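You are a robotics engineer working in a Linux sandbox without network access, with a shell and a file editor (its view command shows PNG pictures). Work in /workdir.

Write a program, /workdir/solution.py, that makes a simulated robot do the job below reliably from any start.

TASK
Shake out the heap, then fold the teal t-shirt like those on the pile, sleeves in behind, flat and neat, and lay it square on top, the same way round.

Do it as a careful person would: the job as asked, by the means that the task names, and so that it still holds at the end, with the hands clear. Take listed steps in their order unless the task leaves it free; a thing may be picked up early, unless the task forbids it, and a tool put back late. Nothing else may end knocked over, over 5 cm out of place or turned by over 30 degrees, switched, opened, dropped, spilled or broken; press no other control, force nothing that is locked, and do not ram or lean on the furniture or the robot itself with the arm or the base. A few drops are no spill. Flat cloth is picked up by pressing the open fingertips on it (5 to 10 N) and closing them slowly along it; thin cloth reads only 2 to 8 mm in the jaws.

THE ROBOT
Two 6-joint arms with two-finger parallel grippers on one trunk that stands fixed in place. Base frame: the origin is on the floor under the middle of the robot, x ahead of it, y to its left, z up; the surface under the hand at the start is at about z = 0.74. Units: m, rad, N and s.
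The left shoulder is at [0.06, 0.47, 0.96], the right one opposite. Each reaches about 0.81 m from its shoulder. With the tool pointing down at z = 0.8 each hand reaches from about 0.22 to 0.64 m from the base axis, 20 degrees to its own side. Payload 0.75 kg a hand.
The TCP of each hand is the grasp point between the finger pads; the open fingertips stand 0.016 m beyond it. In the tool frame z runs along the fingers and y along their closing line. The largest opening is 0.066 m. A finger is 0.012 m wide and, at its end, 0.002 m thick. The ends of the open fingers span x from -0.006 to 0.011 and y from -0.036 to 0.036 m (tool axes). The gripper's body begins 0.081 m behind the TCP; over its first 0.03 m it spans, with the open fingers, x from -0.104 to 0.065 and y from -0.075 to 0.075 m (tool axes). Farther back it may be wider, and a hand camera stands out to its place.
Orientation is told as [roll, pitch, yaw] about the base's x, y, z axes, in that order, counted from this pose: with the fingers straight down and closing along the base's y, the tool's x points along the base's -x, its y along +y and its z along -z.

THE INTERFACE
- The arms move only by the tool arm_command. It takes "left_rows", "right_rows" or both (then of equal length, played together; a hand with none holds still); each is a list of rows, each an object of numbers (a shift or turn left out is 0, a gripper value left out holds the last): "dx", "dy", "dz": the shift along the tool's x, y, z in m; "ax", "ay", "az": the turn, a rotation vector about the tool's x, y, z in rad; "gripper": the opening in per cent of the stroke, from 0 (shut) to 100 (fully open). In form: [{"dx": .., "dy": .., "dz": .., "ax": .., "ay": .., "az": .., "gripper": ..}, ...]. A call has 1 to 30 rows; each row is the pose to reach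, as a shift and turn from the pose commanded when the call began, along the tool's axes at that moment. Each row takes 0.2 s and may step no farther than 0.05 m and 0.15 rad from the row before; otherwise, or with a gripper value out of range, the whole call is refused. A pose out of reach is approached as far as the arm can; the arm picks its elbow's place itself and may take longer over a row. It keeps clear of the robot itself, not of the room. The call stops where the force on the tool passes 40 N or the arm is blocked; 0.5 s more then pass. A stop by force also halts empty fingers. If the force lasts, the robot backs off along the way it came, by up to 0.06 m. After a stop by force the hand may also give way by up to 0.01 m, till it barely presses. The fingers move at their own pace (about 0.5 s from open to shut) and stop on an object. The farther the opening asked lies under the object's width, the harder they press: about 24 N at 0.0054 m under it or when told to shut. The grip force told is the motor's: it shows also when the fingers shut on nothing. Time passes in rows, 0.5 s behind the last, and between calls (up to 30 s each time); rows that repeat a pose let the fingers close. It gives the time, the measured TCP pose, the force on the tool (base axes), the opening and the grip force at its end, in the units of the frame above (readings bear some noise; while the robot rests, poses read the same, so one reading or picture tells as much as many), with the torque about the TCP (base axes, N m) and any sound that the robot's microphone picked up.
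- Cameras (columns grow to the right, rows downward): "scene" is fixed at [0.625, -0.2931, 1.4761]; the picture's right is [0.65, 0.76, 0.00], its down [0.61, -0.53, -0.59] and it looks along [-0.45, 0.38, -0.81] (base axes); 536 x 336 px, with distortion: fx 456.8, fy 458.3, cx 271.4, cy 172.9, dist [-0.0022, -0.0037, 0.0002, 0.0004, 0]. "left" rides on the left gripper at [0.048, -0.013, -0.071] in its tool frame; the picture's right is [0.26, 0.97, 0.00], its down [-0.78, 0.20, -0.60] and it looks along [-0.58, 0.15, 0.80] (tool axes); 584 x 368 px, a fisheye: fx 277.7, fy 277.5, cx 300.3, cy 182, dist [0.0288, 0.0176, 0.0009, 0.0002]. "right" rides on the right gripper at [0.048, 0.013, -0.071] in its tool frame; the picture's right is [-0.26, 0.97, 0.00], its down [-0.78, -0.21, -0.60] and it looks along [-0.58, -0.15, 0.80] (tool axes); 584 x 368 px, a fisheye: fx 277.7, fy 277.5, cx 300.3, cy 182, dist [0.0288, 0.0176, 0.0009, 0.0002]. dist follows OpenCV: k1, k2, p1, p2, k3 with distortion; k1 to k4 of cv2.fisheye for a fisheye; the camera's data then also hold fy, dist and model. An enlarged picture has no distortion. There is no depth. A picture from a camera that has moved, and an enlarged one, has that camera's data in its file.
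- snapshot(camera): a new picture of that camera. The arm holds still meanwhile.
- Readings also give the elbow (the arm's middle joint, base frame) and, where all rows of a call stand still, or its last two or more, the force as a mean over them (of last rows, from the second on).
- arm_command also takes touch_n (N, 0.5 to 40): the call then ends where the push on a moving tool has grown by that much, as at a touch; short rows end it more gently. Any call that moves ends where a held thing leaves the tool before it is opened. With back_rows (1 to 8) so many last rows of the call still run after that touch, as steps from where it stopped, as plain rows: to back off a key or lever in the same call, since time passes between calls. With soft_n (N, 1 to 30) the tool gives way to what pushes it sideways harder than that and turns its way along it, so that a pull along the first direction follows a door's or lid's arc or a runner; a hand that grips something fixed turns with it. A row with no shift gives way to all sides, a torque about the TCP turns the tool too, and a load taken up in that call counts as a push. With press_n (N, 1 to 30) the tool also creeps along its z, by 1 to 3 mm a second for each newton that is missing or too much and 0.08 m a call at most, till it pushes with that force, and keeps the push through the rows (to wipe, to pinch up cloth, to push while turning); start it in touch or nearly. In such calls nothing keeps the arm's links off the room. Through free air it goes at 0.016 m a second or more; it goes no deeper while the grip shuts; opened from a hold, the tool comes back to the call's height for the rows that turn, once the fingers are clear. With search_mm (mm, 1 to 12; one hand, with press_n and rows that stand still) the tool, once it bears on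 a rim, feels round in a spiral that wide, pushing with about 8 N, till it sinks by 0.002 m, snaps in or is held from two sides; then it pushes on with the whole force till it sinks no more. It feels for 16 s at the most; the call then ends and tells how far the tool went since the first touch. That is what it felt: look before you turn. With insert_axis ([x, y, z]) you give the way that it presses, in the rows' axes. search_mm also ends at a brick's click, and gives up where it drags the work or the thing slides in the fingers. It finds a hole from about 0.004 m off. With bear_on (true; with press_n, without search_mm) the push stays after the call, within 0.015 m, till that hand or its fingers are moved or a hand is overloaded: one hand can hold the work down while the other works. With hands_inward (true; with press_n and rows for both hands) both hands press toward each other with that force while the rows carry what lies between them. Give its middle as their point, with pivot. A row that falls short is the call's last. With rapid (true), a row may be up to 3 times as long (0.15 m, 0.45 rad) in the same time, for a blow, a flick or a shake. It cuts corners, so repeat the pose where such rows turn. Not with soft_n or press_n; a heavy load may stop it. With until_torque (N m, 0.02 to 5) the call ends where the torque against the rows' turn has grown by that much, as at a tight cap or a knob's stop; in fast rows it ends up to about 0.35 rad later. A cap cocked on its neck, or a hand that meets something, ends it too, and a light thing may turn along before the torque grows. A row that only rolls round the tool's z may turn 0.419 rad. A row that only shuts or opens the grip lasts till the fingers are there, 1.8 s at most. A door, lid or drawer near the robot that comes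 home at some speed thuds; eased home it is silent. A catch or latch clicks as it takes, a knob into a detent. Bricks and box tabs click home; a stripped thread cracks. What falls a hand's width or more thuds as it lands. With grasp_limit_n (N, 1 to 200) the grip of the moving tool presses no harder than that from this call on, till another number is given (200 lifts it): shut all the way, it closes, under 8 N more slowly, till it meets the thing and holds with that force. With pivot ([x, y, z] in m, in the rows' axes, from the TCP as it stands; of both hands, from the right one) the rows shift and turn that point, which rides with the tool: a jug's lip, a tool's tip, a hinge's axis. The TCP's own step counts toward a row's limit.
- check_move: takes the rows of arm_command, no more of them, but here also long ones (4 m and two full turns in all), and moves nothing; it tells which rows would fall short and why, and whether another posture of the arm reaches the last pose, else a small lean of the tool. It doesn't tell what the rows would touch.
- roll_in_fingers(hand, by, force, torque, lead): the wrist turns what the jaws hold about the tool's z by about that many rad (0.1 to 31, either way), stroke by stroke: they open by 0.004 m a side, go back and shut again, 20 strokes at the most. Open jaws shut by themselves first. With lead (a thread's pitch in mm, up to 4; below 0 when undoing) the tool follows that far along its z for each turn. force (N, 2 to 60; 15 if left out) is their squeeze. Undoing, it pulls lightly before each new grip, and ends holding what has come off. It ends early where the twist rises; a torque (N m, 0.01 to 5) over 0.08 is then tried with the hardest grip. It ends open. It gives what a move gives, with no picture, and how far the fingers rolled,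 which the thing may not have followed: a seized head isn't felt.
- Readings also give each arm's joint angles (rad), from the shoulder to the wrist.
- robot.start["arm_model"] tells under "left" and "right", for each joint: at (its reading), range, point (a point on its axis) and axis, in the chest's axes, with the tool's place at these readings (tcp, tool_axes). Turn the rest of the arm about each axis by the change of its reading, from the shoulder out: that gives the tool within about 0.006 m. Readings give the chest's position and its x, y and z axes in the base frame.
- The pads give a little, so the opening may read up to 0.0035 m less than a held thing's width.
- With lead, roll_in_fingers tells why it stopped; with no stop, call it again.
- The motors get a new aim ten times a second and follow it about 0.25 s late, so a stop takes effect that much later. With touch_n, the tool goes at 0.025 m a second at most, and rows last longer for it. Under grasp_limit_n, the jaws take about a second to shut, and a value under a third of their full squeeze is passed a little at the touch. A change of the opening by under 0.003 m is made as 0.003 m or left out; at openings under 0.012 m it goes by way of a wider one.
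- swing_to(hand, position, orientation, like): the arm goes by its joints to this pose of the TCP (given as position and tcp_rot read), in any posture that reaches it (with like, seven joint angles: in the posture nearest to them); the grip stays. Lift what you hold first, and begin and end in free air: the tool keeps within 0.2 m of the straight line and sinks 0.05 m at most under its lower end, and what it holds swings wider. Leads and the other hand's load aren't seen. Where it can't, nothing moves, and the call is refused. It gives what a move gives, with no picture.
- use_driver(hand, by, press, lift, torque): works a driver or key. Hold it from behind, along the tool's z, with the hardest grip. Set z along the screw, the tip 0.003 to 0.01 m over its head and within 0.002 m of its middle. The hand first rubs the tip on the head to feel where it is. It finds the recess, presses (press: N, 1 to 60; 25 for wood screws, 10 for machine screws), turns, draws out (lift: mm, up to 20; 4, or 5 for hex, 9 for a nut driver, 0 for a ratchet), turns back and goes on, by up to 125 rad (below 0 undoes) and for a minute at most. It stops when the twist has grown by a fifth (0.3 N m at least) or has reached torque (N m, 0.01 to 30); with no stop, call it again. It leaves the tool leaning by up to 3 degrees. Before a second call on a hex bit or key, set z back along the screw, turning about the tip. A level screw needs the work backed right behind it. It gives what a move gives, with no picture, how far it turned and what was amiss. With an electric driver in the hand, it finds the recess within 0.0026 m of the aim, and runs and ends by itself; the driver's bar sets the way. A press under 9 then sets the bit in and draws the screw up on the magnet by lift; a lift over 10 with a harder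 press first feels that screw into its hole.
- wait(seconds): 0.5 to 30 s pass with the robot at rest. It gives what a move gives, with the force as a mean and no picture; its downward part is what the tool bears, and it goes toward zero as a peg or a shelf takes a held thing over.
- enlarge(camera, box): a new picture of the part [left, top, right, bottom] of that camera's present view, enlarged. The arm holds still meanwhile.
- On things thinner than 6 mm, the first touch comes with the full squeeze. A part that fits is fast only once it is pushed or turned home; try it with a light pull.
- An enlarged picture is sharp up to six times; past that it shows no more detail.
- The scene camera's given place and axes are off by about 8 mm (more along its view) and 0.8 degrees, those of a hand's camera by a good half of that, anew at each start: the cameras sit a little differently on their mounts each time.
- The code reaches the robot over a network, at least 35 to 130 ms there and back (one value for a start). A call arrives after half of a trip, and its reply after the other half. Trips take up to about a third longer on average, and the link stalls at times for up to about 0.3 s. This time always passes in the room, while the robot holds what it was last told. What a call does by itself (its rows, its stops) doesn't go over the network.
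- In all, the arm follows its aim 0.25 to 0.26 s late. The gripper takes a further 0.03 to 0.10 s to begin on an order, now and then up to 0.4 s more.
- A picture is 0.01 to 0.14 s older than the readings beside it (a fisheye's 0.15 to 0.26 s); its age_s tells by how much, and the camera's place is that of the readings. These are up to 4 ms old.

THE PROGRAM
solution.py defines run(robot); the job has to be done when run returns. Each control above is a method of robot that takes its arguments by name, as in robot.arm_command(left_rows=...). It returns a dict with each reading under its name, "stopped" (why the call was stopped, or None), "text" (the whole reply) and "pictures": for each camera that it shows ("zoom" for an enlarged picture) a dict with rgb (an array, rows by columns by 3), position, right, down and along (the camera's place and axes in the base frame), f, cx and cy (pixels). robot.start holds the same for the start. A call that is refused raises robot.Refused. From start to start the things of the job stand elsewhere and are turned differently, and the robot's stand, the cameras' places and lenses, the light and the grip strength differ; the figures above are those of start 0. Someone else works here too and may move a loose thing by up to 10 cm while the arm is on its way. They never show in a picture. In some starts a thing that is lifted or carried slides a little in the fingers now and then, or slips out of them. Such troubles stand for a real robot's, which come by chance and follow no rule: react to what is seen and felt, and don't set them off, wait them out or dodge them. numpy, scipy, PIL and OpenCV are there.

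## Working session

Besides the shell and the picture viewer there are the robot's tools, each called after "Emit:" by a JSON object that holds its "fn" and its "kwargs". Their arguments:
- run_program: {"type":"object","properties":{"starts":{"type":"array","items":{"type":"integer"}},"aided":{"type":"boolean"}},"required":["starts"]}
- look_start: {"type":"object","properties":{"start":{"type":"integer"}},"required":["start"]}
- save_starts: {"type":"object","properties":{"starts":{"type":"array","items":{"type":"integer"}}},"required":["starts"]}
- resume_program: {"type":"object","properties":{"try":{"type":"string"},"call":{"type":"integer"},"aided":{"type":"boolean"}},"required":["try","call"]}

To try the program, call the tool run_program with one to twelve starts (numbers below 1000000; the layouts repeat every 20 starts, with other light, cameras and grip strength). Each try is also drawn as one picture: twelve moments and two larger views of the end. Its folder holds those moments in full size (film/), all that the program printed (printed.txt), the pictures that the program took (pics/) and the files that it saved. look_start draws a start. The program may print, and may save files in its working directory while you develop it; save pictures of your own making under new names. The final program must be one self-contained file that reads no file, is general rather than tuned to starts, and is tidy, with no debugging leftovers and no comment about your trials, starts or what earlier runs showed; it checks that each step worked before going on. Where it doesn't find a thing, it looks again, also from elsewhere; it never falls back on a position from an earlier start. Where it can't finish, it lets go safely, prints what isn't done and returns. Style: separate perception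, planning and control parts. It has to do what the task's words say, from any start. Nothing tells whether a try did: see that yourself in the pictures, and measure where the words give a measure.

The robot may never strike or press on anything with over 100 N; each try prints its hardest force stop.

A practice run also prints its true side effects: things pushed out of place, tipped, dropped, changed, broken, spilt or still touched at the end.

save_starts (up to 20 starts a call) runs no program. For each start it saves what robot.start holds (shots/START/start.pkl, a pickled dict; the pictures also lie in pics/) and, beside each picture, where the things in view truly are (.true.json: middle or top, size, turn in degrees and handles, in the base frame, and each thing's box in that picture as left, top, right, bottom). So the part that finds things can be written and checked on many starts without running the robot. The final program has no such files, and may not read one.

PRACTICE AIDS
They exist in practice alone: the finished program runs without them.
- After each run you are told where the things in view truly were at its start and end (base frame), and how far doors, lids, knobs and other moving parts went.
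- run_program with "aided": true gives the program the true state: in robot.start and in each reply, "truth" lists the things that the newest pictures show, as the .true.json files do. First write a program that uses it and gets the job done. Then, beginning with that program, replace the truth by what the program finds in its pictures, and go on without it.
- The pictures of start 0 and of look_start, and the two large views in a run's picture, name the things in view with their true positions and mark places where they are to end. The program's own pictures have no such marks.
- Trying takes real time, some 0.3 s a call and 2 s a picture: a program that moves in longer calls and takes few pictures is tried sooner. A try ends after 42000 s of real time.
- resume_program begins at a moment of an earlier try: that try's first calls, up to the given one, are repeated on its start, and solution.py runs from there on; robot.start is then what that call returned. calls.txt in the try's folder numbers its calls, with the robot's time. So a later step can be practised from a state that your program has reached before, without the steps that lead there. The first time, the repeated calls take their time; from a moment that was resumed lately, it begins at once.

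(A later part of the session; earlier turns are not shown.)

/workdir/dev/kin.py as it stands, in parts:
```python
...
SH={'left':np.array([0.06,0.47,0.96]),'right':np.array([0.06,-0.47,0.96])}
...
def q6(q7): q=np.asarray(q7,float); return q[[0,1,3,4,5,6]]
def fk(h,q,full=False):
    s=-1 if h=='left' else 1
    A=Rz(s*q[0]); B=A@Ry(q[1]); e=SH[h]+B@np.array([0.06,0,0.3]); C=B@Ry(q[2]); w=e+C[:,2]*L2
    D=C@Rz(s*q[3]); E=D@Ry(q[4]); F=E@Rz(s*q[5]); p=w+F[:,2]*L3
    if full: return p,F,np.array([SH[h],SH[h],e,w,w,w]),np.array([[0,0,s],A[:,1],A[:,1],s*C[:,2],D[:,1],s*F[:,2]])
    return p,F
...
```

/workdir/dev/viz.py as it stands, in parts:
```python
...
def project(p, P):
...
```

Emit:
{"fn": "run_program", "kwargs": {"starts": [5,16,10,7], "aided": true}}

```text
start 5: the program ran to its end; ended at 154 s after 140 calls; force stops 0; side effects: none; picture: runs/004_start5/film.png
truly, at the start (base frame, m): teal t-shirt middle [0.475, -0.086, 0.771], its own corners (two of the hem, then the upper outer ends) [[0.466, -0.126, 0.741], [0.447, -0.076, 0.742], [0.463, 0.034, 0.741], [0.531, -0.123, 0.741]], the middle of its top edge [0.475, -0.062, 0.783], 20% lying open; folded teal t-shirt middle [0.475, 0.277, 0.771], turned -94.0 degrees; folded teal t-shirt middle [0.485, 0.276, 0.75], turned -97.0 degrees
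truly, at the end (base frame, m): teal t-shirt middle [0.475, -0.086, 0.771], its own corners (two of the hem, then the upper outer ends) [[0.466, -0.126, 0.741], [0.447, -0.076, 0.742], [0.463, 0.034, 0.741], [0.531, -0.123, 0.741]], the middle of its top edge [0.475, -0.062, 0.783], 20% lying open
ne stop None ['right'] []
92 swing_to real 1.2 clock 102.5 stop None [] []
93 wait real 0.6 clock 103.6 stop None [] []
94 snapshot real 0.6 clock None stop None ['right'] []
95 swing_to real 1.5 clock 106.4 stop None [] []
96 wait real 0.5 clock 107.5 stop None [] []
97 snapshot real 0.6 clock None stop None ['right'] []
98 swing_to real 2.0 clock 111.3 stop None [] []
99 wait real 0.7 clock 112.4 stop None [] []
100 snapshot real 0.6 clock None stop None ['right'] []
101 swing_to real 1.1 clock 114.4 stop None [] []
102 wait real 0.5 clock 115.5 stop None [] []
103 snapshot real 0.6 clock None stop None ['right'] []
104 swing_to real 0.9 clock 117.2 stop None [] []
105 wait real 0.6 clock 118.2 stop None [] []
106 snapshot real 0.6 clock None stop None ['right'] []
107 swing_to real 1.4 clock 120.9 stop None [] []
108 wait real 0.5 clock 122.0 stop None [] []
109 snapshot real 0.6 clock None stop None ['right'] []
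110 swing_to real 1.2 clock 124.1 stop None [] []
111 wait real 0.7 clock 125.2 stop None [] []
112 snapshot real 0.6 clock None stop None ['right'] []
113 swing_to real 1.0 clock 127.1 stop None [] []
114 wait real 0.6 clock 128.2 stop None [] []
115 snapshot real 0.6 clock None stop None ['right'] []
116 swing_to real 0.5 clock 129.2 stop None [] []
117 wait real 0.5 clock 130.3 stop None [] []
118 snapshot real 0.7 clock None stop None ['right'] []
119 swing_to real 1.4 clock 132.9 stop None [] []
120 wait real 0.7 clock 134.0 stop None [] []
121 snapshot real 0.6 clock None stop None ['right'] []
122 swing_to real 0.6 clock 135.2 stop None [] []
123 wait real 0.5 clock 136.3 stop None [] []
124 snapshot real 0.6 clock None stop None ['right'] []
125 swing_to real 1.3 clock 138.7 stop None [] []
126 wait real 0.5 clock 139.8 stop None [] []
127 snapshot real 0.6 clock None stop None ['right'] []
128 swing_to real 1.0 clock 141.7 stop None [] []
129 wait real 0.7 clock 142.7 stop None [] []
130 snapshot real 0.7 clock None stop None ['right'] []
131 swing_to real 1.5 clock 145.5 stop None [] []
132 wait real 0.5 clock 146.6 stop None [] []
133 snapshot real 0.6 clock None stop None ['right'] []
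134 swing_to real 1.0 clock 148.6 stop None [] []
135 wait real 0.5 clock 149.6 stop None [] []
136 snapshot real 0.7 clock None stop None ['right'] []
137 swing_to real 1.0 clock 151.5 stop None [] []
138 wait real 0.6 clock 152.6 stop None [] []
139 snapshot real 0.6 clock None stop None ['right'] []
140 swing_to real 1.1 clock 154.5 stop None [] []

start 16: the program ran to its end; ended at 152 s after 140 calls; force stops 0; side effects: none; picture: runs/004_start16/film.png
truly, at the start (base frame, m): teal t-shirt middle [0.455, -0.054, 0.771], its own corners (two of the hem, then the upper outer ends) [[0.464, -0.014, 0.741], [0.483, -0.064, 0.742], [0.467, -0.174, 0.741], [0.399, -0.017, 0.741]], the middle of its top edge [0.455, -0.078, 0.783], 20% lying open; folded teal t-shirt middle [0.426, 0.275, 0.771], turned -112.0 degrees; folded teal t-shirt middle [0.435, 0.279, 0.75], turned -114.0 degrees
truly, at the end (base frame, m): teal t-shirt middle [0.455, -0.054, 0.771], its own corners (two of the hem, then the upper outer ends) [[0.464, -0.014, 0.741], [0.483, -0.064, 0.742], [0.467, -0.174, 0.741], [0.399, -0.017, 0.741]], the middle of its top edge [0.455, -0.078, 0.783], 20% lying open; folded teal t-shirt middle [0.426, 0.275, 0.771], turned -112.0 degrees
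ne stop None ['right'] []
92 swing_to real 1.2 clock 100.6 stop None [] []
93 wait real 0.6 clock 101.7 stop None [] []
94 snapshot real 0.6 clock None stop None ['right'] []
95 swing_to real 1.5 clock 104.5 stop None [] []
96 wait real 0.5 clock 105.5 stop None [] []
97 snapshot real 0.6 clock None stop None ['right'] []
98 swing_to real 2.0 clock 109.3 stop None [] []
99 wait real 0.6 clock 110.3 stop None [] []
100 snapshot real 0.5 clock None stop None ['right'] []
101 swing_to real 1.1 clock 112.3 stop None [] []
102 wait real 0.5 clock 113.4 stop None [] []
103 snapshot real 0.6 clock None stop None ['right'] []
104 swing_to real 0.9 clock 115.1 stop None [] []
105 wait real 0.7 clock 116.1 stop None [] []
106 snapshot real 0.6 clock None stop None ['right'] []
107 swing_to real 1.4 clock 118.8 stop None [] []
108 wait real 0.5 clock 119.8 stop None [] []
109 snapshot real 0.6 clock None stop None ['right'] []
110 swing_to real 1.2 clock 121.9 stop None [] []
111 wait real 0.6 clock 123.0 stop None [] []
112 snapshot real 0.6 clock None stop None ['right'] []
113 swing_to real 1.0 clock 124.8 stop None [] []
114 wait real 0.5 clock 125.9 stop None [] []
115 snapshot real 0.6 clock None stop None ['right'] []
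116 swing_to real 0.6 clock 126.9 stop None [] []
117 wait real 0.5 clock 128.0 stop None [] []
118 snapshot real 0.6 clock None stop None ['right'] []
119 swing_to real 1.4 clock 130.6 stop None [] []
120 wait real 0.7 clock 131.6 stop None [] []
121 snapshot real 0.6 clock None stop None ['right'] []
122 swing_to real 0.7 clock 132.9 stop None [] []
123 wait real 0.5 clock 133.9 stop None [] []
124 snapshot real 0.6 clock None stop None ['right'] []
125 swing_to real 1.3 clock 136.3 stop None [] []
126 wait real 0.5 clock 137.3 stop None [] []
127 snapshot real 0.6 clock None stop None ['right'] []
128 swing_to real 1.0 clock 139.2 stop None [] []
129 wait real 0.7 clock 140.3 stop None [] []
130 snapshot real 0.6 clock None stop None ['right'] []
131 swing_to real 1.5 clock 143.0 stop None [] []
132 wait real 0.5 clock 144.1 stop None [] []
133 snapshot real 0.6 clock None stop None ['right'] []
134 swing_to real 1.1 clock 146.0 stop None [] []
135 wait real 0.5 clock 147.1 stop None [] []
136 snapshot real 0.7 clock None stop None ['right'] []
137 swing_to real 1.0 clock 148.9 stop None [] []
138 wait real 0.5 clock 150.0 stop None [] []
139 snapshot real 0.6 clock None stop None ['right'] []
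140 swing_to real 1.0 clock 151.8 stop None [] []

start 10: the program ran to its end; ended at 154 s after 140 calls; force stops 0; side effects: none; picture: runs/004_start10/film.png
truly, at the start (base frame, m): teal t-shirt middle [0.467, -0.079, 0.772], its own corners (two of the hem, then the upper outer ends) [[0.554, -0.071, 0.742], [0.481, -0.084, 0.741], [0.421, 0.019, 0.741], [0.525, -0.155, 0.741]], the middle of its top edge [0.379, -0.056, 0.742], 21% lying open; folded teal t-shirt middle [0.453, 0.283, 0.771], turned -59.0 degrees; folded teal t-shirt middle [0.459, 0.288, 0.75], turned -61.0 degrees
truly, at the end (base frame, m): teal t-shirt middle [0.467, -0.079, 0.772], its own corners (two of the hem, then the upper outer ends) [[0.554, -0.071, 0.742], [0.481, -0.084, 0.741], [0.421, 0.019, 0.741], [0.525, -0.155, 0.741]], the middle of its top edge [0.379, -0.056, 0.742], 21% lying open
ne stop None ['right'] []
92 swing_to real 1.2 clock 101.9 stop None [] []
93 wait real 0.7 clock 102.9 stop None [] []
94 snapshot real 0.6 clock None stop None ['right'] []
95 swing_to real 1.6 clock 105.8 stop None [] []
96 wait real 0.5 clock 106.8 stop None [] []
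97 snapshot real 0.6 clock None stop None ['right'] []
98 swing_to real 2.1 clock 110.7 stop None [] []
99 wait real 0.7 clock 111.7 stop None [] []
100 snapshot real 0.6 clock None stop None ['right'] []
101 swing_to real 1.1 clock 113.7 stop None [] []
102 wait real 0.5 clock 114.8 stop None [] []
103 snapshot real 0.6 clock None stop None ['right'] []
104 swing_to real 0.9 clock 116.5 stop None [] []
105 wait real 0.6 clock 117.6 stop None [] []
106 snapshot real 0.6 clock None stop None ['right'] []
107 swing_to real 1.4 clock 120.2 stop None [] []
108 wait real 0.5 clock 121.3 stop None [] []
109 snapshot real 0.6 clock None stop None ['right'] []
110 swing_to real 1.2 clock 123.5 stop None [] []
111 wait real 0.7 clock 124.5 stop None [] []
112 snapshot real 0.6 clock None stop None ['right'] []
113 swing_to real 1.0 clock 126.4 stop None [] []
114 wait real 0.5 clock 127.5 stop None [] []
115 snapshot real 0.6 clock None stop None ['right'] []
116 swing_to real 0.6 clock 128.5 stop None [] []
117 wait real 0.5 clock 129.6 stop None [] []
118 snapshot real 0.6 clock None stop None ['right'] []
119 swing_to real 1.5 clock 132.2 stop None [] []
120 wait real 0.7 clock 133.3 stop None [] []
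121 snapshot real 0.6 clock None stop None ['right'] []
122 swing_to real 0.6 clock 134.5 stop None [] []
123 wait real 0.5 clock 135.6 stop None [] []
124 snapshot real 0.6 clock None stop None ['right'] []
125 swing_to real 1.3 clock 138.0 stop None [] []
126 wait real 0.5 clock 139.1 stop None [] []
127 snapshot real 0.6 clock None stop None ['right'] []
128 swing_to real 1.0 clock 140.9 stop None [] []
129 wait real 0.7 clock 142.0 stop None [] []
130 snapshot real 0.6 clock None stop None ['right'] []
131 swing_to real 1.5 clock 144.8 stop None [] []
132 wait real 0.6 clock 145.9 stop None [] []
133 snapshot real 0.6 clock None stop None ['right'] []
134 swing_to real 1.0 clock 147.9 stop None [] []
135 wait real 0.5 clock 149.0 stop None [] []
136 snapshot real 0.7 clock None stop None ['right'] []
137 swing_to real 1.0 clock 150.8 stop None [] []
138 wait real 0.5 clock 151.9 stop None [] []
139 snapshot real 0.6 clock None stop None ['right'] []
140 swing_to real 1.0 clock 153.8 stop None [] []

start 7: the program ran to its end; ended at 157 s after 140 calls; force stops 0; side effects: none; picture: runs/004_start7/film.png
truly, at the start (base frame, m): teal t-shirt middle [0.463, -0.061, 0.772], its own corners (two of the hem, then the upper outer ends) [[0.376, -0.068, 0.742], [0.449, -0.056, 0.741], [0.509, -0.159, 0.741], [0.405, 0.015, 0.741]], the middle of its top edge [0.551, -0.084, 0.742], 21% lying open; folded teal t-shirt middle [0.422, 0.251, 0.771], turned -101.0 degrees; folded teal t-shirt middle [0.431, 0.249, 0.75], turned -103.0 degrees
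truly, at the end (base frame, m): teal t-shirt middle [0.463, -0.061, 0.772], its own corners (two of the hem, then the upper outer ends) [[0.376, -0.068, 0.742], [0.449, -0.056, 0.741], [0.509, -0.159, 0.741], [0.405, 0.015, 0.741]], the middle of its top edge [0.551, -0.084, 0.742], 21% lying open
ne stop None ['right'] []
92 swing_to real 1.2 clock 104.1 stop None [] []
93 wait real 0.5 clock 105.2 stop None [] []
94 snapshot real 0.7 clock None stop None ['right'] []
95 swing_to real 1.5 clock 108.0 stop None [] []
96 wait real 0.6 clock 109.2 stop None [] []
97 snapshot real 0.6 clock None stop None ['right'] []
98 swing_to real 2.0 clock 113.0 stop None [] []
99 wait real 0.5 clock 114.1 stop None [] []
100 snapshot real 0.7 clock None stop None ['right'] []
101 swing_to real 1.1 clock 116.2 stop None [] []
102 wait real 0.5 clock 117.2 stop None [] []
103 snapshot real 0.7 clock None stop None ['right'] []
104 swing_to real 0.9 clock 119.0 stop None [] []
105 wait real 0.5 clock 120.1 stop None [] []
106 snapshot real 0.6 clock None stop None ['right'] []
107 swing_to real 1.5 clock 122.8 stop None [] []
108 wait real 0.6 clock 123.9 stop None [] []
109 snapshot real 0.6 clock None stop None ['right'] []
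110 swing_to real 1.2 clock 126.1 stop None [] []
111 wait real 0.6 clock 127.2 stop None [] []
112 snapshot real 0.7 clock None stop None ['right'] []
113 swing_to real 1.0 clock 129.1 stop None [] []
114 wait real 0.5 clock 130.2 stop None [] []
115 snapshot real 0.6 clock None stop None ['right'] []
116 swing_to real 0.6 clock 131.3 stop None [] []
117 wait real 0.6 clock 132.5 stop None [] []
118 snapshot real 0.6 clock None stop None ['right'] []
119 swing_to real 1.6 clock 135.1 stop None [] []
120 wait real 0.7 clock 136.2 stop None [] []
121 snapshot real 0.7 clock None stop None ['right'] []
122 swing_to real 0.7 clock 137.5 stop None [] []
123 wait real 0.6 clock 138.6 stop None [] []
124 snapshot real 0.6 clock None stop None ['right'] []
125 swing_to real 1.4 clock 141.1 stop None [] []
126 wait real 0.6 clock 142.2 stop None [] []
127 snapshot real 0.6 clock None stop None ['right'] []
128 swing_to real 1.1 clock 144.1 stop None [] []
129 wait real 0.5 clock 145.2 stop None [] []
130 snapshot real 0.7 clock None stop None ['right'] []
131 swing_to real 1.5 clock 148.0 stop None [] []
132 wait real 0.5 clock 149.1 stop None [] []
133 snapshot real 0.6 clock None stop None ['right'] []
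134 swing_to real 1.1 clock 151.1 stop None [] []
135 wait real 0.7 clock 152.2 stop None [] []
136 snapshot real 0.6 clock None stop None ['right'] []
137 swing_to real 1.1 clock 154.1 stop None [] []
138 wait real 0.6 clock 155.2 stop None [] []
139 snapshot real 0.7 clock None stop None ['right'] []
140 swing_to real 1.0 clock 157.1 stop None [] []
```

```bash
cd /workdir; ls runs; for r in runs/00[4-7]*; do grep -o 'real [0-9.]*' $r/printed.txt | awk '{s+=$2} END {print s}'; done; head -40 runs/004*/printed.txt | cut -c1-200
```

```text
002_start1
003_start5
004_start10
004_start16
004_start5
004_start7
112.9
109.8
111.9
113.6
==> runs/004_start10/printed.txt <==
1 arm_command real 1.4 clock 2.4 stop None [] [('l', [0.2523, 0.4484, 1.1522], [0.002, 0.024, 0.0], [-0.1, -0.2, -1.8], 0.066), ('r', [0.255, -0.4497, 1.153], [-0.005, 0.012, 0.002], [1.8, 0.5, 2.2], 
2 snapshot real 0.4 clock None stop None ['scene'] []
3 swing_to real 0.8 clock 3.8 stop None [] []
clock: 3.8
left_position: [0.4149, 0.3364, 1.029]
left_tcp_rot: [-0.004, -0.068, -0.574]
left_wrist_force: [-1.7, -0.4, 0.2]
left_ft_torque: [0.03, 0.03, 0.06]
left_width: 0.066
left_grasp_force: 0.1
left_joint angles: [0.351, 0.026, 0.0, 1.644, 0.019, 1.407, -0.227]
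left_elbow: [0.123, 0.4469, 1.2579]
right_position: [0.2548, -0.4498, 1.1529]
right_tcp_rot: [-0.005, 0.012, 0.004]
right_wrist_force: [2.3, 0.4, 1.9]
right_ft_torque: [0.0, -0.05, -0.03]
right_width: 0.066
right_grasp_force: 0.0
right_joint angles: [0.108, -0.476, 0.0, 1.712, -0.005, 1.92, 0.103]
right_elbow: [-0.0238, -0.4788, 1.2539]
chest position: [-0.0, 0.0002, 0.9599]
chest axes: [[1.0, -0.0001, 0.0], [0.0001, 1.0, 0.0], [0.0, 0.0, 1.0]]
4 wait real 0.6 clock 4.9 stop None [] []
5 snapshot real 0.7 clock None stop None ['left'] []
6 enlarge real 0.6 clock None stop None ['zoom'] []
7 swing_to real 1.3 clock 7.2 stop None [] []
8 wait real 0.6 clock 8.2 stop None [] []
9 snapshot real 0.8 clock None stop None ['left'] []
10 enlarge real 0.5 clock None stop None ['zoom'] []
11 swing_to real 1.0 clock 10.2 stop None [] []
12 wait real 0.5 clock 11.3 stop None [] []
13 snapshot real 0.6 clock None stop None ['left'] []
14 swing_to real 1.0 clock 13.1 stop None [] []
15 wait real 0.6 clock 14.2 stop None [] []
16 snapshot real 0.7 clock None stop None ['left'] []
17 swing_to real 1.3 clock 16.6 stop None [] []
18 wait real 0.5 clock 17.6 stop None [] []
19 snapshot real 0.6 clock None stop None ['left'] []
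20 swing_to real 1.0 clock 19.4 stop None [] []
21 wait real 0.7 clock 20.5 stop None [] []

==> runs/004_start16/printed.txt <==
1 arm_command real 1.2 clock 2.4 stop None [] [('l', [0.2527, 0.4499, 1.153], [0.0, 0.025, -0.001], [0.0, 0.2, -1.0], 0.066), ('r', [0.2518, -0.4484, 1.1501], [-0.002, 0.024, 0.002], [-0.1, 0.1, -0.6]
2 snapshot real 0.4 clock None stop None ['scene'] []
3 swing_to real 0.8 clock 3.8 stop None [] []
clock: 3.8
left_position: [0.4149, 0.3366, 1.0291]
left_tcp_rot: [-0.004, -0.068, -0.579]
left_wrist_force: [-2.3, 0.8, -0.3]
left_ft_torque: [0.0, 0.05, 0.0]
left_width: 0.066
left_grasp_force: 0.1
left_joint angles: [0.351, 0.026, 0.0, 1.642, 0.019, 1.407, -0.232]
left_elbow: [0.124, 0.4471, 1.258]
right_position: [0.2515, -0.4488, 1.1502]
right_tcp_rot: [-0.002, 0.026, 0.003]
right_wrist_force: [-0.2, 1.4, -1.3]
right_ft_torque: [0.02, 0.01, -0.04]
right_width: 0.066
right_grasp_force: 0.1
right_joint angles: [0.11, -0.482, 0.0, 1.726, 0.002, 1.923, 0.106]
right_elbow: [-0.0259, -0.479, 1.2528]
chest position: [-0.0001, 0.0, 0.9603]
chest axes: [[1.0, -0.0001, 0.0], [0.0001, 1.0, 0.0], [0.0, 0.0, 1.0]]
4 wait real 0.5 clock 4.8 stop None [] []
5 snapshot real 0.7 clock None stop None ['left'] []
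6 enlarge real 0.6 clock None stop None ['zoom'] []
7 swing_to real 1.1 clock 7.1 stop None [] []
8 wait real 0.5 clock 8.1 stop None [] []
9 snapshot real 0.8 clock None stop None ['left'] []
10 enlarge real 0.6 clock None stop None ['zoom'] []
11 swing_to real 1.0 clock 10.1 stop None [] []
12 wait real 0.5 clock 11.1 stop None [] []
13 snapshot real 0.6 clock None stop None ['left'] []
14 swing_to real 1.0 clock 12.9 stop None [] []
15 wait real 0.5 clock 14.0 stop None [] []
16 snapshot real 0.7 clock None stop None ['left'] []
17 swing_to real 1.3 clock 16.3 stop None [] []
18 wait real 0.5 clock 17.4 stop None [] []
19 snapshot real 0.6 clock None stop None ['left'] []
20 swing_to real 1.0 clock 19.2 stop None [] []
21 wait real 0.6 clock 20.2 stop None [] []

==> runs/004_start5/printed.txt <==
1 arm_command real 1.3 clock 2.6 stop None [] [('l', [0.2536, 0.4498, 1.1546], [0.002, 0.021, -0.001], [0.8, 0.5, -1.4], 0.0661), ('r', [0.2521, -0.448, 1.1538], [-0.004, 0.016, 0.002], [1.1, 0.8, 0.4
2 snapshot real 0.4 clock None stop None ['scene'] []
3 swing_to real 0.7 clock 4.0 stop None [] []
clock: 4.0
left_position: [0.4145, 0.3367, 1.0293]
left_tcp_rot: [-0.001, -0.068, -0.578]
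left_wrist_force: [-2.3, 1.5, -0.5]
left_ft_torque: [0.06, 0.03, 0.03]
left_width: 0.0661
left_grasp_force: 0.1
left_joint angles: [0.351, 0.024, 0.0, 1.646, 0.016, 1.407, -0.229]
left_elbow: [0.123, 0.447, 1.2581]
right_position: [0.2519, -0.4481, 1.1539]
right_tcp_rot: [-0.004, 0.016, 0.004]
right_wrist_force: [1.2, 1.0, 1.7]
right_ft_torque: [0.01, -0.01, -0.03]
right_width: 0.0661
right_grasp_force: 0.1
right_joint angles: [0.115, -0.482, 0.0, 1.712, -0.002, 1.929, 0.11]
right_elbow: [-0.0258, -0.4799, 1.253]
chest position: [0.0001, -0.0001, 0.9599]
chest axes: [[1.0, 0.0, 0.0], [0.0, 1.0, 0.0], [0.0, 0.0, 1.0]]
4 wait real 0.5 clock 5.1 stop None [] []
5 snapshot real 0.7 clock None stop None ['left'] []
6 enlarge real 0.5 clock None stop None ['zoom'] []
7 swing_to real 1.1 clock 7.4 stop None [] []
8 wait real 0.5 clock 8.4 stop None [] []
9 snapshot real 0.9 clock None stop None ['left'] []
10 enlarge real 0.6 clock None stop None ['zoom'] []
11 swing_to real 1.0 clock 10.4 stop None [] []
12 wait real 0.5 clock 11.5 stop None [] []
13 snapshot real 0.6 clock None stop None ['left'] []
14 swing_to real 1.0 clock 13.3 stop None [] []
15 wait real 0.5 clock 14.4 stop None [] []
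16 snapshot real 0.8 clock None stop None ['left'] []
17 swing_to real 1.3 clock 16.8 stop None [] []
18 wait real 0.6 clock 17.9 stop None [] []
19 snapshot real 0.6 clock None stop None ['left'] []
20 swing_to real 1.0 clock 19.7 stop None [] []
21 wait real 0.7 clock 20.7 stop None [] []

==> runs/004_start7/printed.txt <==
1 arm_command real 1.3 clock 2.6 stop None [] [('l', [0.2536, 0.4492, 1.1546], [0.003, 0.026, -0.002], [-0.2, -0.5, -1.8], 0.0661), ('r', [0.2535, -0.4476, 1.1514], [-0.005, 0.03, 0.002], [-0.5, 0.1, 
2 snapshot real 0.4 clock None stop None ['scene'] []
3 swing_to real 0.8 clock 4.1 stop None [] []
clock: 4.1
left_position: [0.4143, 0.3369, 1.0289]
left_tcp_rot: [-0.005, -0.066, -0.574]
left_wrist_force: [-2.8, 1.1, -1.7]
left_ft_torque: [0.03, 0.06, 0.05]
left_width: 0.0661
left_grasp_force: 0.0
left_joint angles: [0.349, 0.026, 0.0, 1.644, 0.021, 1.408, -0.23]
left_elbow: [0.1229, 0.4471, 1.2579]
right_position: [0.2532, -0.4477, 1.1516]
right_tcp_rot: [-0.005, 0.03, 0.004]
right_wrist_force: [-0.8, 0.2, -1.7]
right_ft_torque: [-0.02, -0.04, -0.06]
right_width: 0.0661
right_grasp_force: 0.1
right_joint angles: [0.119, -0.471, 0.0, 1.714, -0.002, 1.93, 0.112]
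right_elbow: [-0.023, -0.4801, 1.2541]
chest position: [0.0001, -0.0001, 0.9601]
chest axes: [[1.0, 0.0, 0.0], [0.0, 1.0, 0.0], [0.0, 0.0, 1.0]]
4 wait real 0.5 clock 5.2 stop None [] []
5 snapshot real 0.8 clock None stop None ['left'] []
6 enlarge real 0.6 clock None stop None ['zoom'] []
7 swing_to real 1.1 clock 7.5 stop None [] []
8 wait real 0.5 clock 8.6 stop None [] []
9 snapshot real 0.8 clock None stop None ['left'] []
10 enlarge real 0.6 clock None stop None ['zoom'] []
11 swing_to real 1.0 clock 10.7 stop None [] []
12 wait real 0.5 clock 11.8 stop None [] []
13 snapshot real 0.7 clock None stop None ['left'] []
14 swing_to real 1.0 clock 13.6 stop None [] []
15 wait real 0.5 clock 14.7 stop None [] []
16 snapshot real 0.7 clock None stop None ['left'] []
17 swing_to real 1.2 clock 17.1 stop None [] []
18 wait real 0.5 clock 18.2 stop None [] []
19 snapshot real 0.7 clock None stop None ['left'] []
20 swing_to real 1.0 clock 20.1 stop None [] []
21 wait real 0.7 clock 21.2 stop None [] []
```

```bash
cd /workdir; python3 -c "
import sys,pickle; sys.path.insert(0,'dev')
from viz import *
s,log=pickle.load(open('runs/004_start16/log.pkl','rb'))
P=[p for l in log for c,p in l[2].get('pictures',{}).items() if c in('left','right')]
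Z=[p for l in log for c,p in l[2].get('pictures',{}).items() if c=='zoom']
print({k:(v if k!='rgb' else v.shape) for k,v in Z[0].items()})
ims=[P[i]['rgb'][...,::-1] for i in (0,2,5,9,24,30)]
z=[cv2.resize(Z[i]['rgb'][...,::-1],(584,584)) for i in (0,1,2)]
cv2.imwrite('m.png',np.vstack([np.hstack(ims[:3]),np.hstack(ims[3:]),np.hstack(z)]))
"
```

```text
{'position': array([0.3652, 0.3545, 1.097 ]), 'right': array([ 0.3148,  0.9489, -0.0207]), 'down': array([ 0.726 , -0.2267,  0.6492]), 'along': array([ 0.6114, -0.2195, -0.7604]), 'f': 731.9, 'cx': 292.8, 'cy': 360.3, 'age_s': 0.199, 'rgb': (584, 584, 3)}
```

View /workdir/m.png

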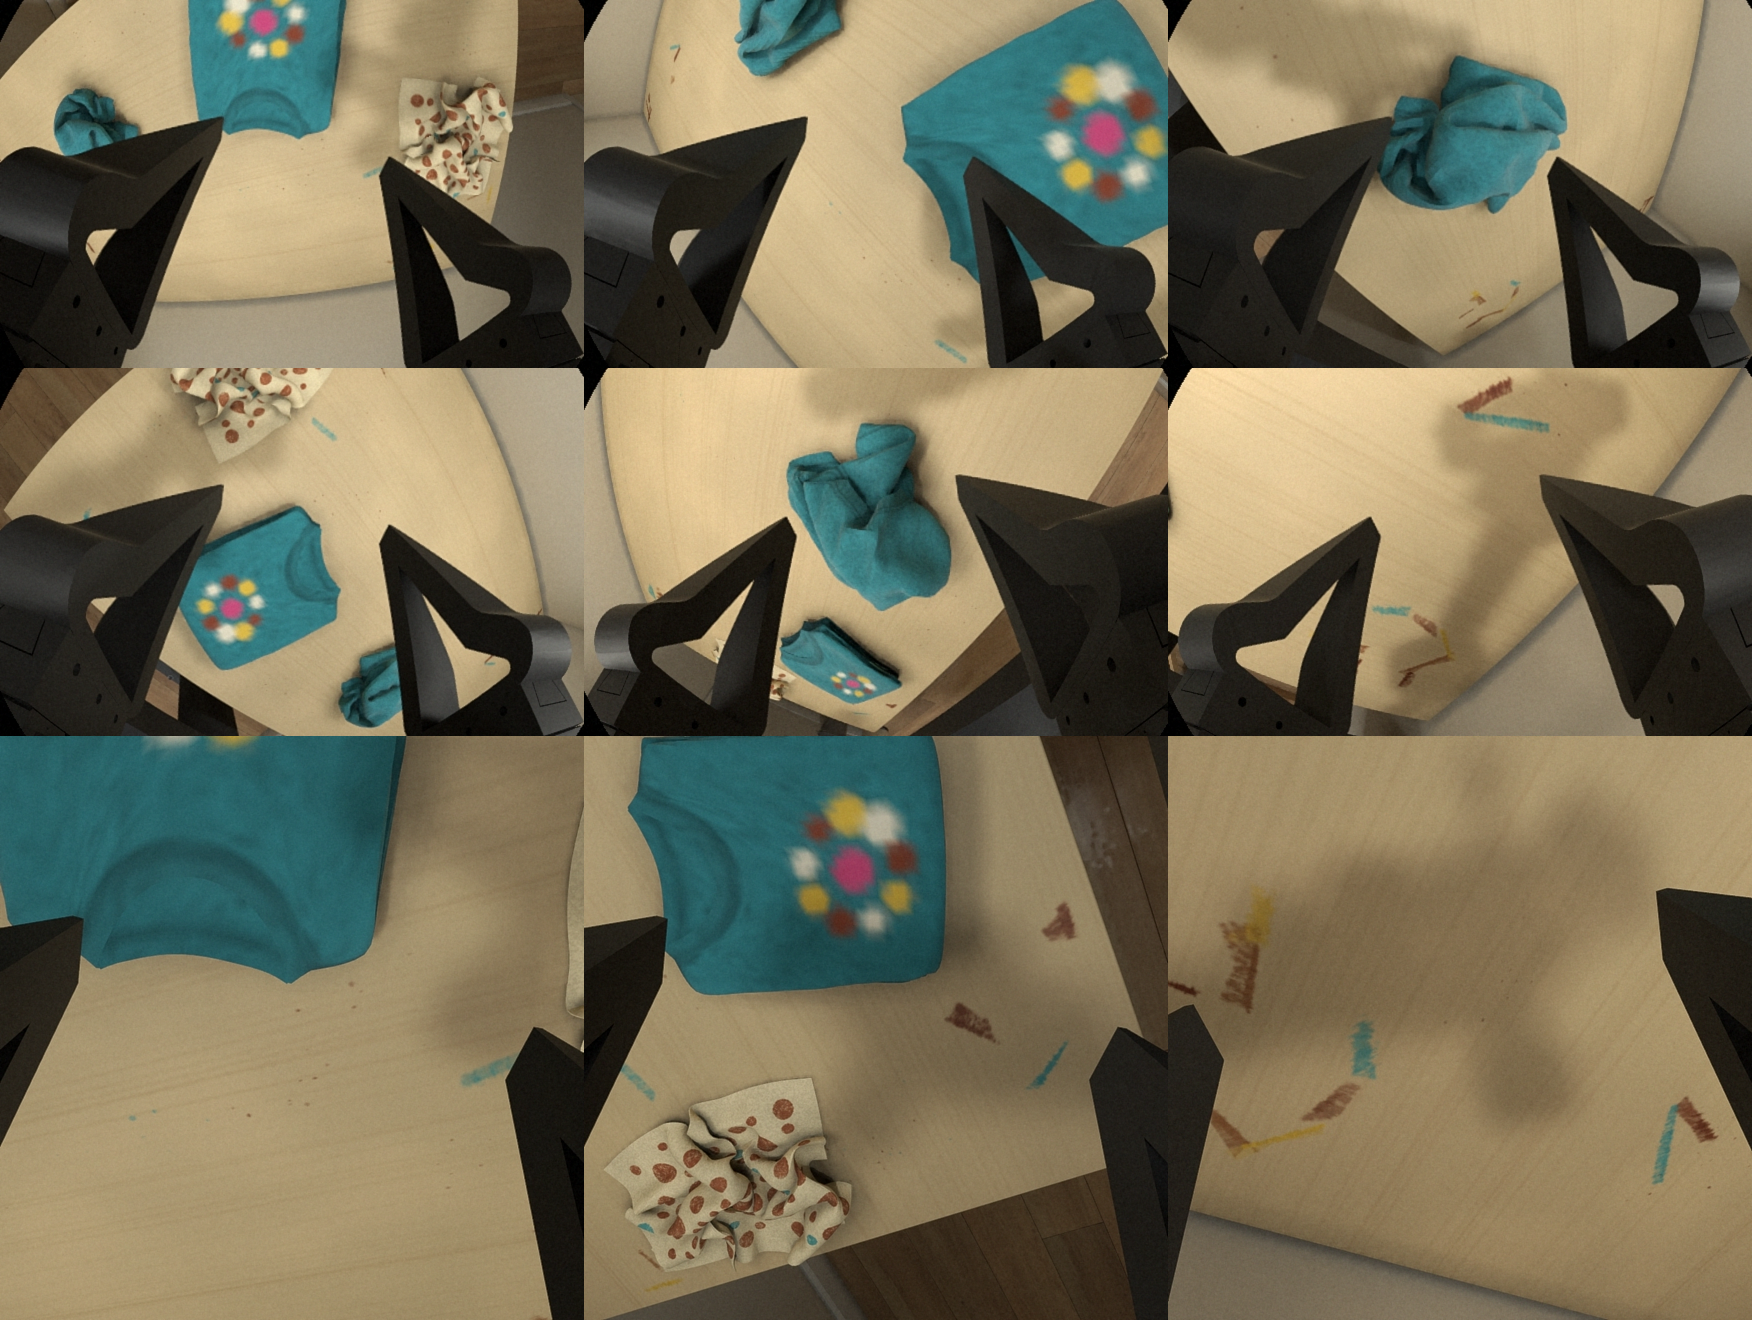

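```bash
cd /workdir; cat > dev/cal1.py <<'EOF'
import sys,pickle,time; sys.path.insert(0,'dev')
from viz import *; from kin import *
from scipy.optimize import least_squares
from scipy import sparse
np.set_printoptions(precision=4,suppress=True,linewidth=170)
def load(run):
    s,log=pickle.load(open(run+'/log.pkl','rb')); V=[]; last=s
    for h in SH: V.append(dict(h=h,q=q6(s[h+'_joint angles']),pic=s['pictures'][h]))
    for l in log:
        o=l[2]
        if 'left_position' in o: last=o
        for c,p in o.get('pictures',{}).items():
            if c in SH: V.append(dict(h=c,q=q6(last[c+'_joint angles']),pic=p))
    return s,V
def rays(p,uv):
    x=(uv[:,0]-p['cx'])/p['f']; y=(uv[:,1]-p['cy'])/p['fy']; td=np.hypot(x,y)+1e-12; t=td.copy(); k=p['dist']
    for _ in range(8): t2=t*t; t=td/(1+t2*(k[0]+t2*(k[1]+t2*(k[2]+t2*k[3]))))
    return np.stack([np.sin(t)*x/td,np.sin(t)*y/td,np.cos(t)],1)
def Rc(p):
    u,_,v=np.linalg.svd(np.stack([p['right'],p['down'],p['along']],1)); return u@v
X1,Y1,RES=1.2,0.8,0.002
xs=np.arange(X1,0.1,-RES); ys=np.arange(Y1,-Y1,-RES); GX,GY=np.meshgrid(xs,ys,indexing='ij'); G=np.stack([GX,GY,np.full_like(GX,0.74)],-1)
def prep(v,fm,p=None):
    p=p or v['pic']; uv=project(p,G).astype(np.float32)
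    im=cv2.remap(p['rgb'],uv[...,0],uv[...,1],cv2.INTER_CUBIC)
    ok=cv2.remap(fm,uv[...,0],uv[...,1],cv2.INTER_NEAREST)>0
    d=G-p['position']; r=np.linalg.norm(d,axis=-1); ok&=(r*r/-d[...,2]/277<0.0065)
    L=np.log(im.astype(np.float32)+12); w=ok.astype(np.float32)[...,None]
    hp=(cv2.GaussianBlur(L,(0,0),1.2)-cv2.GaussianBlur(L*w,(0,0),6)/(cv2.GaussianBlur(w,(0,0),6)[...,None]+1e-3))*w
    v.update(im=im,ok=ok,hp=hp,uv=uv)
def fmask(V,h):
    a=np.stack([v['pic']['rgb'].max(-1) for v in V if v['h']==h]); m=(np.percentile(a,60,axis=0)>95).astype(np.uint8)
    m[:2]=0;m[-2:]=0;m[:,:2]=0;m[:,-2:]=0
    return cv2.erode(m,np.ones((9,9),np.uint8))
def feats(v,W=10):
    ok=cv2.erode(v['ok'].astype(np.uint8),np.ones((2*W+1,2*W+1),np.uint8)); v['okc']=ok
    g=v['hp'].sum(-1); e=cv2.cornerEigenValsAndVecs(g,9,3); 
    mn=np.minimum(e[...,0],e[...,1]); mx=np.maximum(e[...,0],e[...,1])
    c=cv2.goodFeaturesToTrack(g,70,0.0005,10,mask=ok*((mn>0.12*mx)&(mn>0.0001)).astype(np.uint8),blockSize=9)
    v['f']=np.zeros((0,2),int) if c is None else c[:,0].astype(int)
def match(a,b,S=45,W=10):
    out=[]
    for x,y in a['f']:
        x0,y0=max(0,x-S-W),max(0,y-S-W); sub=b['hp'][y0:y+S+W+1,x0:x+S+W+1]; okc=b['okc'][y0:y+S+W+1,x0:x+S+W+1][W:-W,W:-W]
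        if not okc.any(): continue
        r=cv2.matchTemplate(sub,a['hp'][y-W:y+W+1,x-W:x+W+1],cv2.TM_CCOEFF_NORMED)*okc
        _,m,_,(i,j)=cv2.minMaxLoc(r)
        if m<0.75 or not(0<i<r.shape[1]-1 and 0<j<r.shape[0]-1) or not okc[j-1:j+2,i-1:i+2].all(): continue
        di=0.5*(r[j,i+1]-r[j,i-1])/(2*m-r[j,i+1]-r[j,i-1]+1e-6); dj=0.5*(r[j+1,i]-r[j-1,i])/(2*m-r[j+1,i]-r[j-1,i]+1e-6)
        r[max(0,j-5):j+6,max(0,i-5):i+6]=0
        if r.max()>m-0.1: continue
        pa=a['im'][y-W:y+W+1,x-W:x+W+1].astype(float); tab=((pa[...,0]>pa[...,2]*1.15)&(pa[...,0]>90)).mean()>0.8 and not(GX[y,x]>0.5 and GX[y,x]<0.85 and GY[y,x]>0.42) and 0.26<GX[y,x]<1.02 and abs(GY[y,x])<0.62
        out.append([*a['uv'][y,x],*cv2.getRectSubPix(b['uv'][...,0],(1,1),(x0+W+i+di,y0+W+j+dj))[0],*cv2.getRectSubPix(b['uv'][...,1],(1,1),(x0+W+i+di,y0+W+j+dj))[0],tab])
    return np.array(out,float).reshape(-1,5)
MASS=[(0.8,),]
def torque(h,q):
    p,F,P,A=fk(h,q,True); coms=[(2,0.8,(P[1]+P[2])/2),(3,0.6,(P[2]+P[3])/2),(6,0.75,P[3]+0.45*(p-P[3]))]
    return np.array([sum(np.cross(c-P[j],[0,0,-9.81*m])@A[j] for n,m,c in coms if j<n) for j in range(6)])
def pose(v,dq,mr,mt):
    p0,F0=v['fk']; p1,F1=fk(v['h'],v['q']+dq); D=F1@F0.T
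    R=D@v['R0']@Rot.from_rotvec(mr).as_matrix(); c=p1+D@(v['pic']['position']-p0)+F1@mt
    return c,R
def withpose(p,c,R): return dict(p,position=c,right=R[:,0],down=R[:,1],along=R[:,2])
def allmatch(V,S):
    M=[]
    for i,a in enumerate(V):
        for j,b in enumerate(V):
            if j>i:
                m=match(a,b,S)
                if len(m): M.append(np.c_[np.full(len(m),i),np.full(len(m),j),rays(a['pic'],m[:,:2]),rays(b['pic'],m[:,2:4]),m[:,4]])
    return np.vstack(M)
def resid(M,C,R):
    i=M[:,0].astype(int); j=M[:,1].astype(int); a=np.einsum('nij,nj->ni',R[i],M[:,2:5]); b=np.einsum('nij,nj->ni',R[j],M[:,5:8])
    ta=(0.74-C[i,2])/a[:,2]; tb=(0.74-C[j,2])/b[:,2]; d=(C[i]+a*ta[:,None]-C[j]-b*tb[:,None])[:,:2]
    e=(a[:,:2]/a[:,2:]-b[:,:2]/b[:,2:]); n=np.linalg.norm(e,axis=1)+1e-9; e=e/n[:,None]
    w=1/(0.5*(ta/-a[:,2]+tb/-b[:,2]))*277
    return (d[:,0]*e[:,1]-d[:,1]*e[:,0])*w,(d*e).sum(1)*w*M[:,8]
if __name__=='__main__':
    run=sys.argv[1]; s,V=load(run); fm={h:fmask(V,h) for h in SH}
    for v in V: v['fk']=fk(v['h'],v['q']); v['R0']=Rc(v['pic']); v['tau']=torque(v['h'],v['q']); v['C']=v['pic']['position']; v['R']=v['R0']
    x=np.zeros(2*18)
    sig=np.tile(np.r_[[0.03]*6,[1e-4,0.01,0.01,0.03,0.03,1e-4],[0.01]*3,[0.004]*3],2)
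    def poses(x):
        o=[pose(v,(y:=x[18*(v['h']=='right'):][:18])[:6]+y[6:12]*v['tau'],y[12:15],y[15:18]) for v in V]
        return np.array([a for a,b in o]),np.array([b for a,b in o])
    for S,scs in ((45,(10,4,2)),(14,(2,1))):
        for v in V: prep(v,fm[v['h']],withpose(v['pic'],v['C'],v['R'])); feats(v)
        M=allmatch(V,S); print(len(M),M[:,8].sum())
        for sc in scs:
            for it in range(3):
                r=np.array(resid(M,*poses(x))); w=1/np.sqrt(1+(r**2).sum(0)/sc**2)/sc
                x=least_squares(lambda x:np.r_[(np.array(resid(M,*poses(x)))*w).ravel(),x/sig],x,x_scale=sig,max_nfev=3).x
        r=np.array(resid(M,*poses(x))); print('median',np.median(np.abs(r[0])),np.median(np.abs(r[1][M[:,8]>0])),(np.hypot(*r)<2).mean()); print(x.reshape(2,18))
        for v,c,R in zip(V,*poses(x)): v['C']=c; v['R']=R
    pickle.dump((M,x,[{k:v[k] for k in('h','q','fk','R0','tau','C','R')}|{'pic':{k:u for k,u in v['pic'].items() if k!='rgb'}} for v in V]),open(run+'/cal.pkl','wb'))
    acc=0;n=0
    for v in V: prep(v,fm[v['h']],withpose(v['pic'],v['C'],v['R'])); acc=acc+v['im']*v['ok'][...,None].astype(float); n=n+v['ok'][...,None]
    cv2.imwrite('m.png',cv2.resize((acc/np.maximum(n,1))[...,::-1].astype(np.uint8),None,fx=1.5,fy=1.5))
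EOF
time python3 dev/cal1.py runs/004_start16
```

```text
Traceback (most recent call last):
  File "/workdir/dev/cal1.py", line 88, in <module>
    M=allmatch(V,S); print(len(M),M[:,8].sum())
  File "/workdir/dev/cal1.py", line 69, in allmatch
    m=match(a,b,S)
  File "/workdir/dev/cal1.py", line 46, in match
    r=cv2.matchTemplate(sub,a['hp'][y-W:y+W+1,x-W:x+W+1],cv2.TM_CCOEFF_NORMED)*okc
      ~~~~~~~~~~~~~~~~~^^^^^^^^^^^^^^^^^^^^^^^^^^^^^^^^^^^^^^^^^^^^^^^^^^^^^^^
cv2.error: OpenCV(4.12.0) /io/opencv/modules/imgproc/src/templmatch.cpp:587: error: (-215:Assertion failed) corr.rows <= img.rows + templ.rows - 1 && corr.cols <= img.cols + templ.cols - 1 in function 'crossCorr'


real	0m23.407s
user	0m22.875s
sys	0m0.828s
```

View /workdir/m.png

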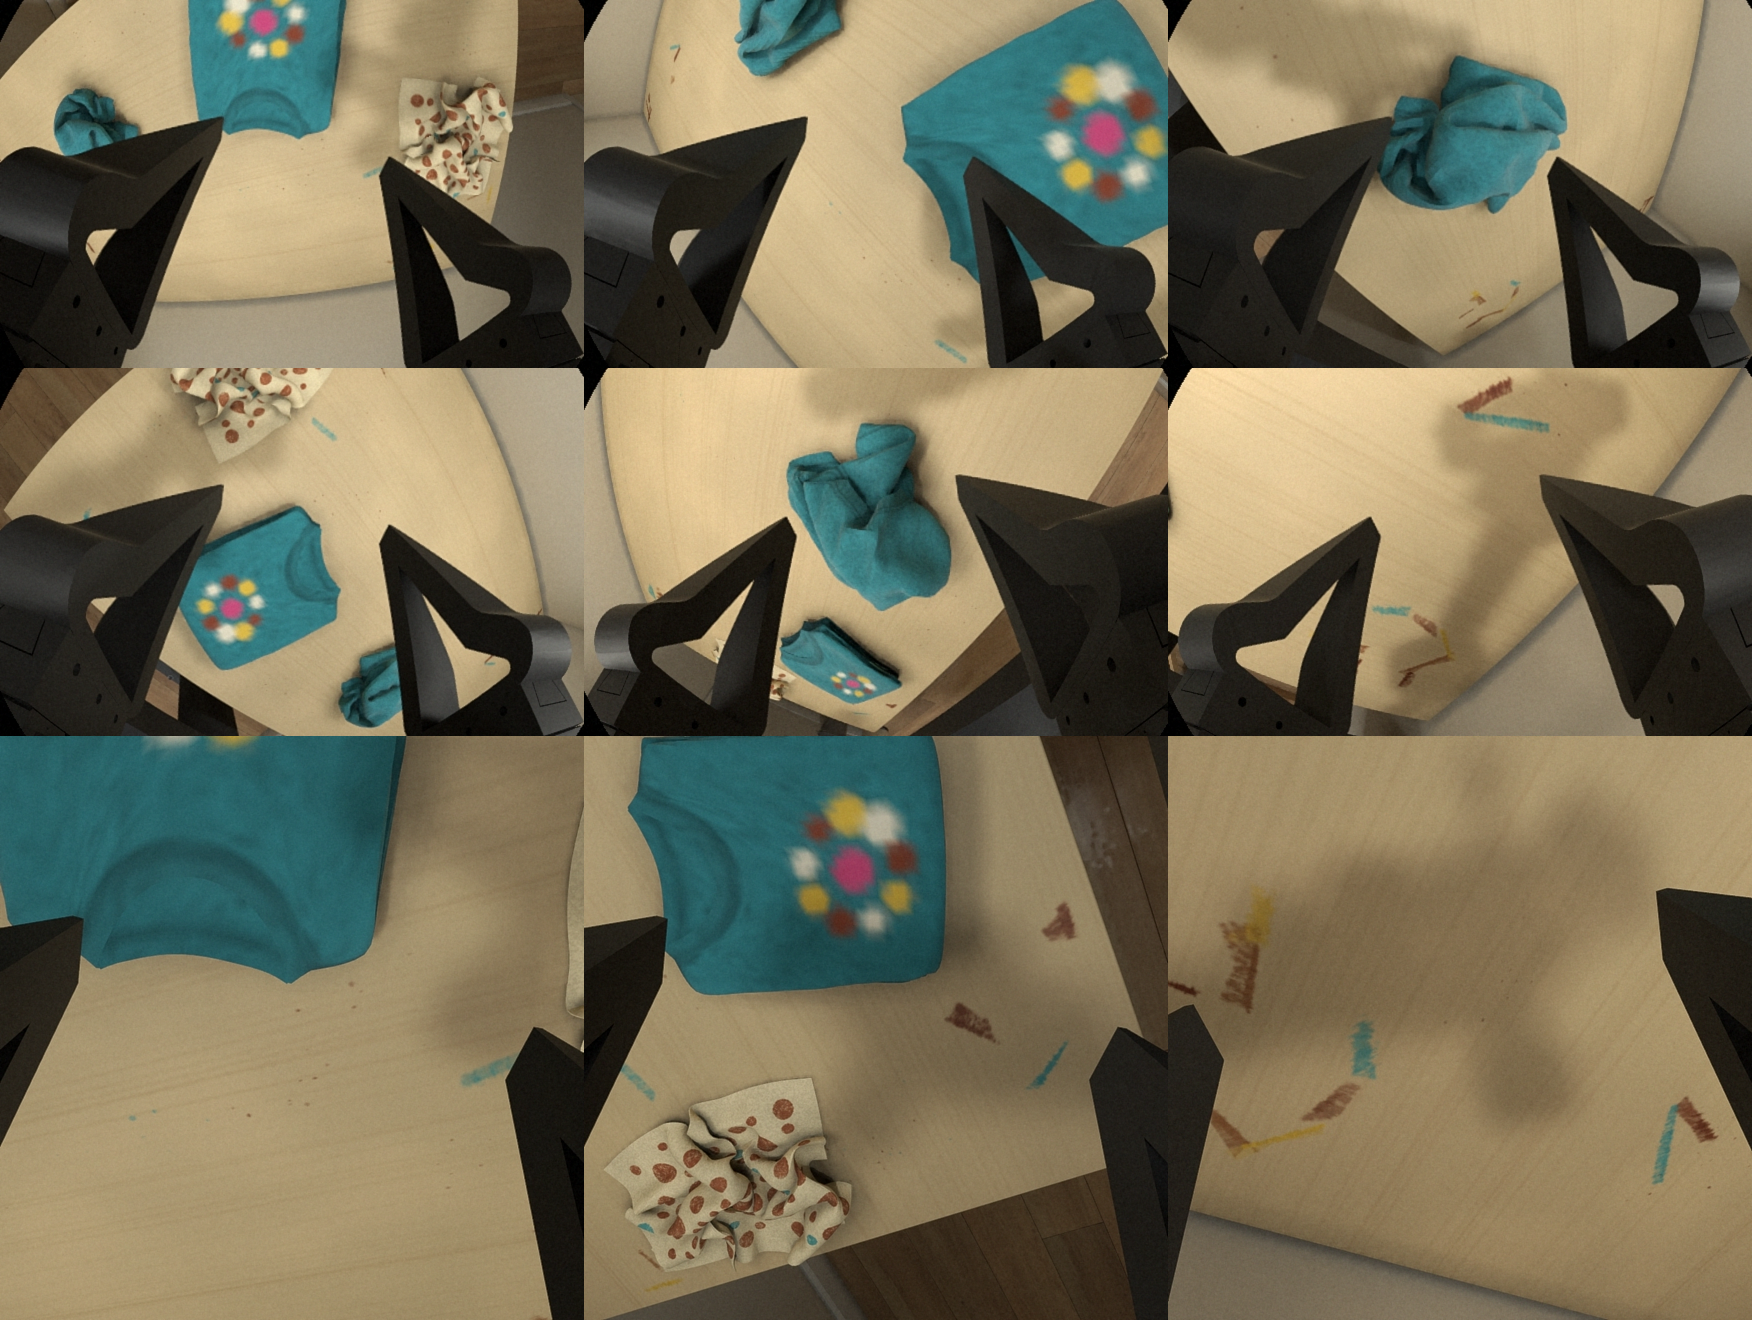

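```bash
cd /workdir; sed -i "s/ok=cv2.erode(v\['ok'\].astype(np.uint8),np.ones((2\*W+1,2\*W+1),np.uint8));/ok=cv2.erode(v['ok'].astype(np.uint8),np.ones((2*W+1,2*W+1),np.uint8),borderValue=0);/" dev/cal1.py; export OMP_NUM_THREADS=1 OPENBLAS_NUM_THREADS=1; time python3 dev/cal1.py runs/004_start16
```

```text
7525 1598.0
median 0.220228228568269 0.26026426212272646 0.8899667774086378
[[-0.0157 -0.0028  0.0127  0.0148  0.0076  0.0092  0.      0.0004 -0.0005 -0.0044 -0.0025 -0.     -0.005   0.0013  0.0028  0.0069 -0.0034 -0.0067]
 [ 0.0032  0.0037 -0.0057  0.0186 -0.0062  0.0181  0.     -0.0001 -0.0006  0.002   0.0033 -0.     -0.0033 -0.0072 -0.0053  0.      0.0073 -0.0049]]
5976 1367.0
median 0.20535515750764063 0.1479805818964787 0.9404283801874164
[[-0.0156 -0.0034  0.0128  0.0149  0.0077  0.0128  0.      0.0004 -0.0004 -0.0043 -0.0027  0.     -0.0047 -0.0006  0.0056  0.0068 -0.0032 -0.0068]
 [ 0.0028  0.0075 -0.008   0.0189 -0.0057  0.018   0.     -0.0003 -0.0004  0.0002  0.0026  0.     -0.0031 -0.0076 -0.0047 -0.0001  0.0073 -0.0054]]
real	1m49.469s
user	1m48.763s
sys	0m1.228s
```

```bash
cd /workdir; cp m.png m16.png; export OMP_NUM_THREADS=1 OPENBLAS_NUM_THREADS=1; (python3 dev/cal1.py runs/004_start10 | tail -3; python3 dev/cal1.py runs/004_start7 | tail -3) > /tmp/a.txt & python3 dev/cal1.py runs/004_start5 | tail -3; wait; cat /tmp/a.txt
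```

```text
median 0.20032955827191473 0.1703993319903534 0.932713590084108
[[-0.0055 -0.0058  0.0093  0.0118  0.0123 -0.0029 -0.      0.0006 -0.0012 -0.0017  0.0006  0.     -0.0045 -0.0046 -0.0026 -0.0005 -0.0001 -0.0043]
 [-0.0157 -0.0075  0.0066  0.0504  0.0067 -0.0534 -0.      0.0004  0.0002 -0.0016 -0.0014 -0.     -0.0031  0.0013 -0.0055 -0.0043 -0.0002  0.0023]]
median 0.24492236059679992 0.25436126727269515 0.9444366296244198
[[ 0.0173  0.0055  0.0026 -0.0634  0.0099 -0.0145  0.      0.0002 -0.     -0.0076 -0.0069  0.     -0.0031  0.0019  0.0037  0.011   0.0014 -0.0066]
 [ 0.0021  0.008  -0.0084  0.004   0.0266 -0.055   0.     -0.0007  0.0001  0.      0.0013 -0.     -0.      0.0028 -0.008  -0.0041  0.0031  0.0064]]
median 0.21670290654430271 0.14269224506071654 0.9349341595662277
[[ 0.0004 -0.0006  0.0019 -0.0056  0.0214  0.0039 -0.      0.0004 -0.0005 -0.0006  0.0012 -0.      0.0045  0.0051 -0.0002 -0.0015  0.0016  0.0007]
 [-0.0095 -0.0003 -0.0019  0.0305  0.0206  0.0402 -0.      0.0002 -0.0004 -0.0015 -0.0002  0.     -0.001  -0.005   0.0031  0.0021 -0.0021 -0.0035]]
```

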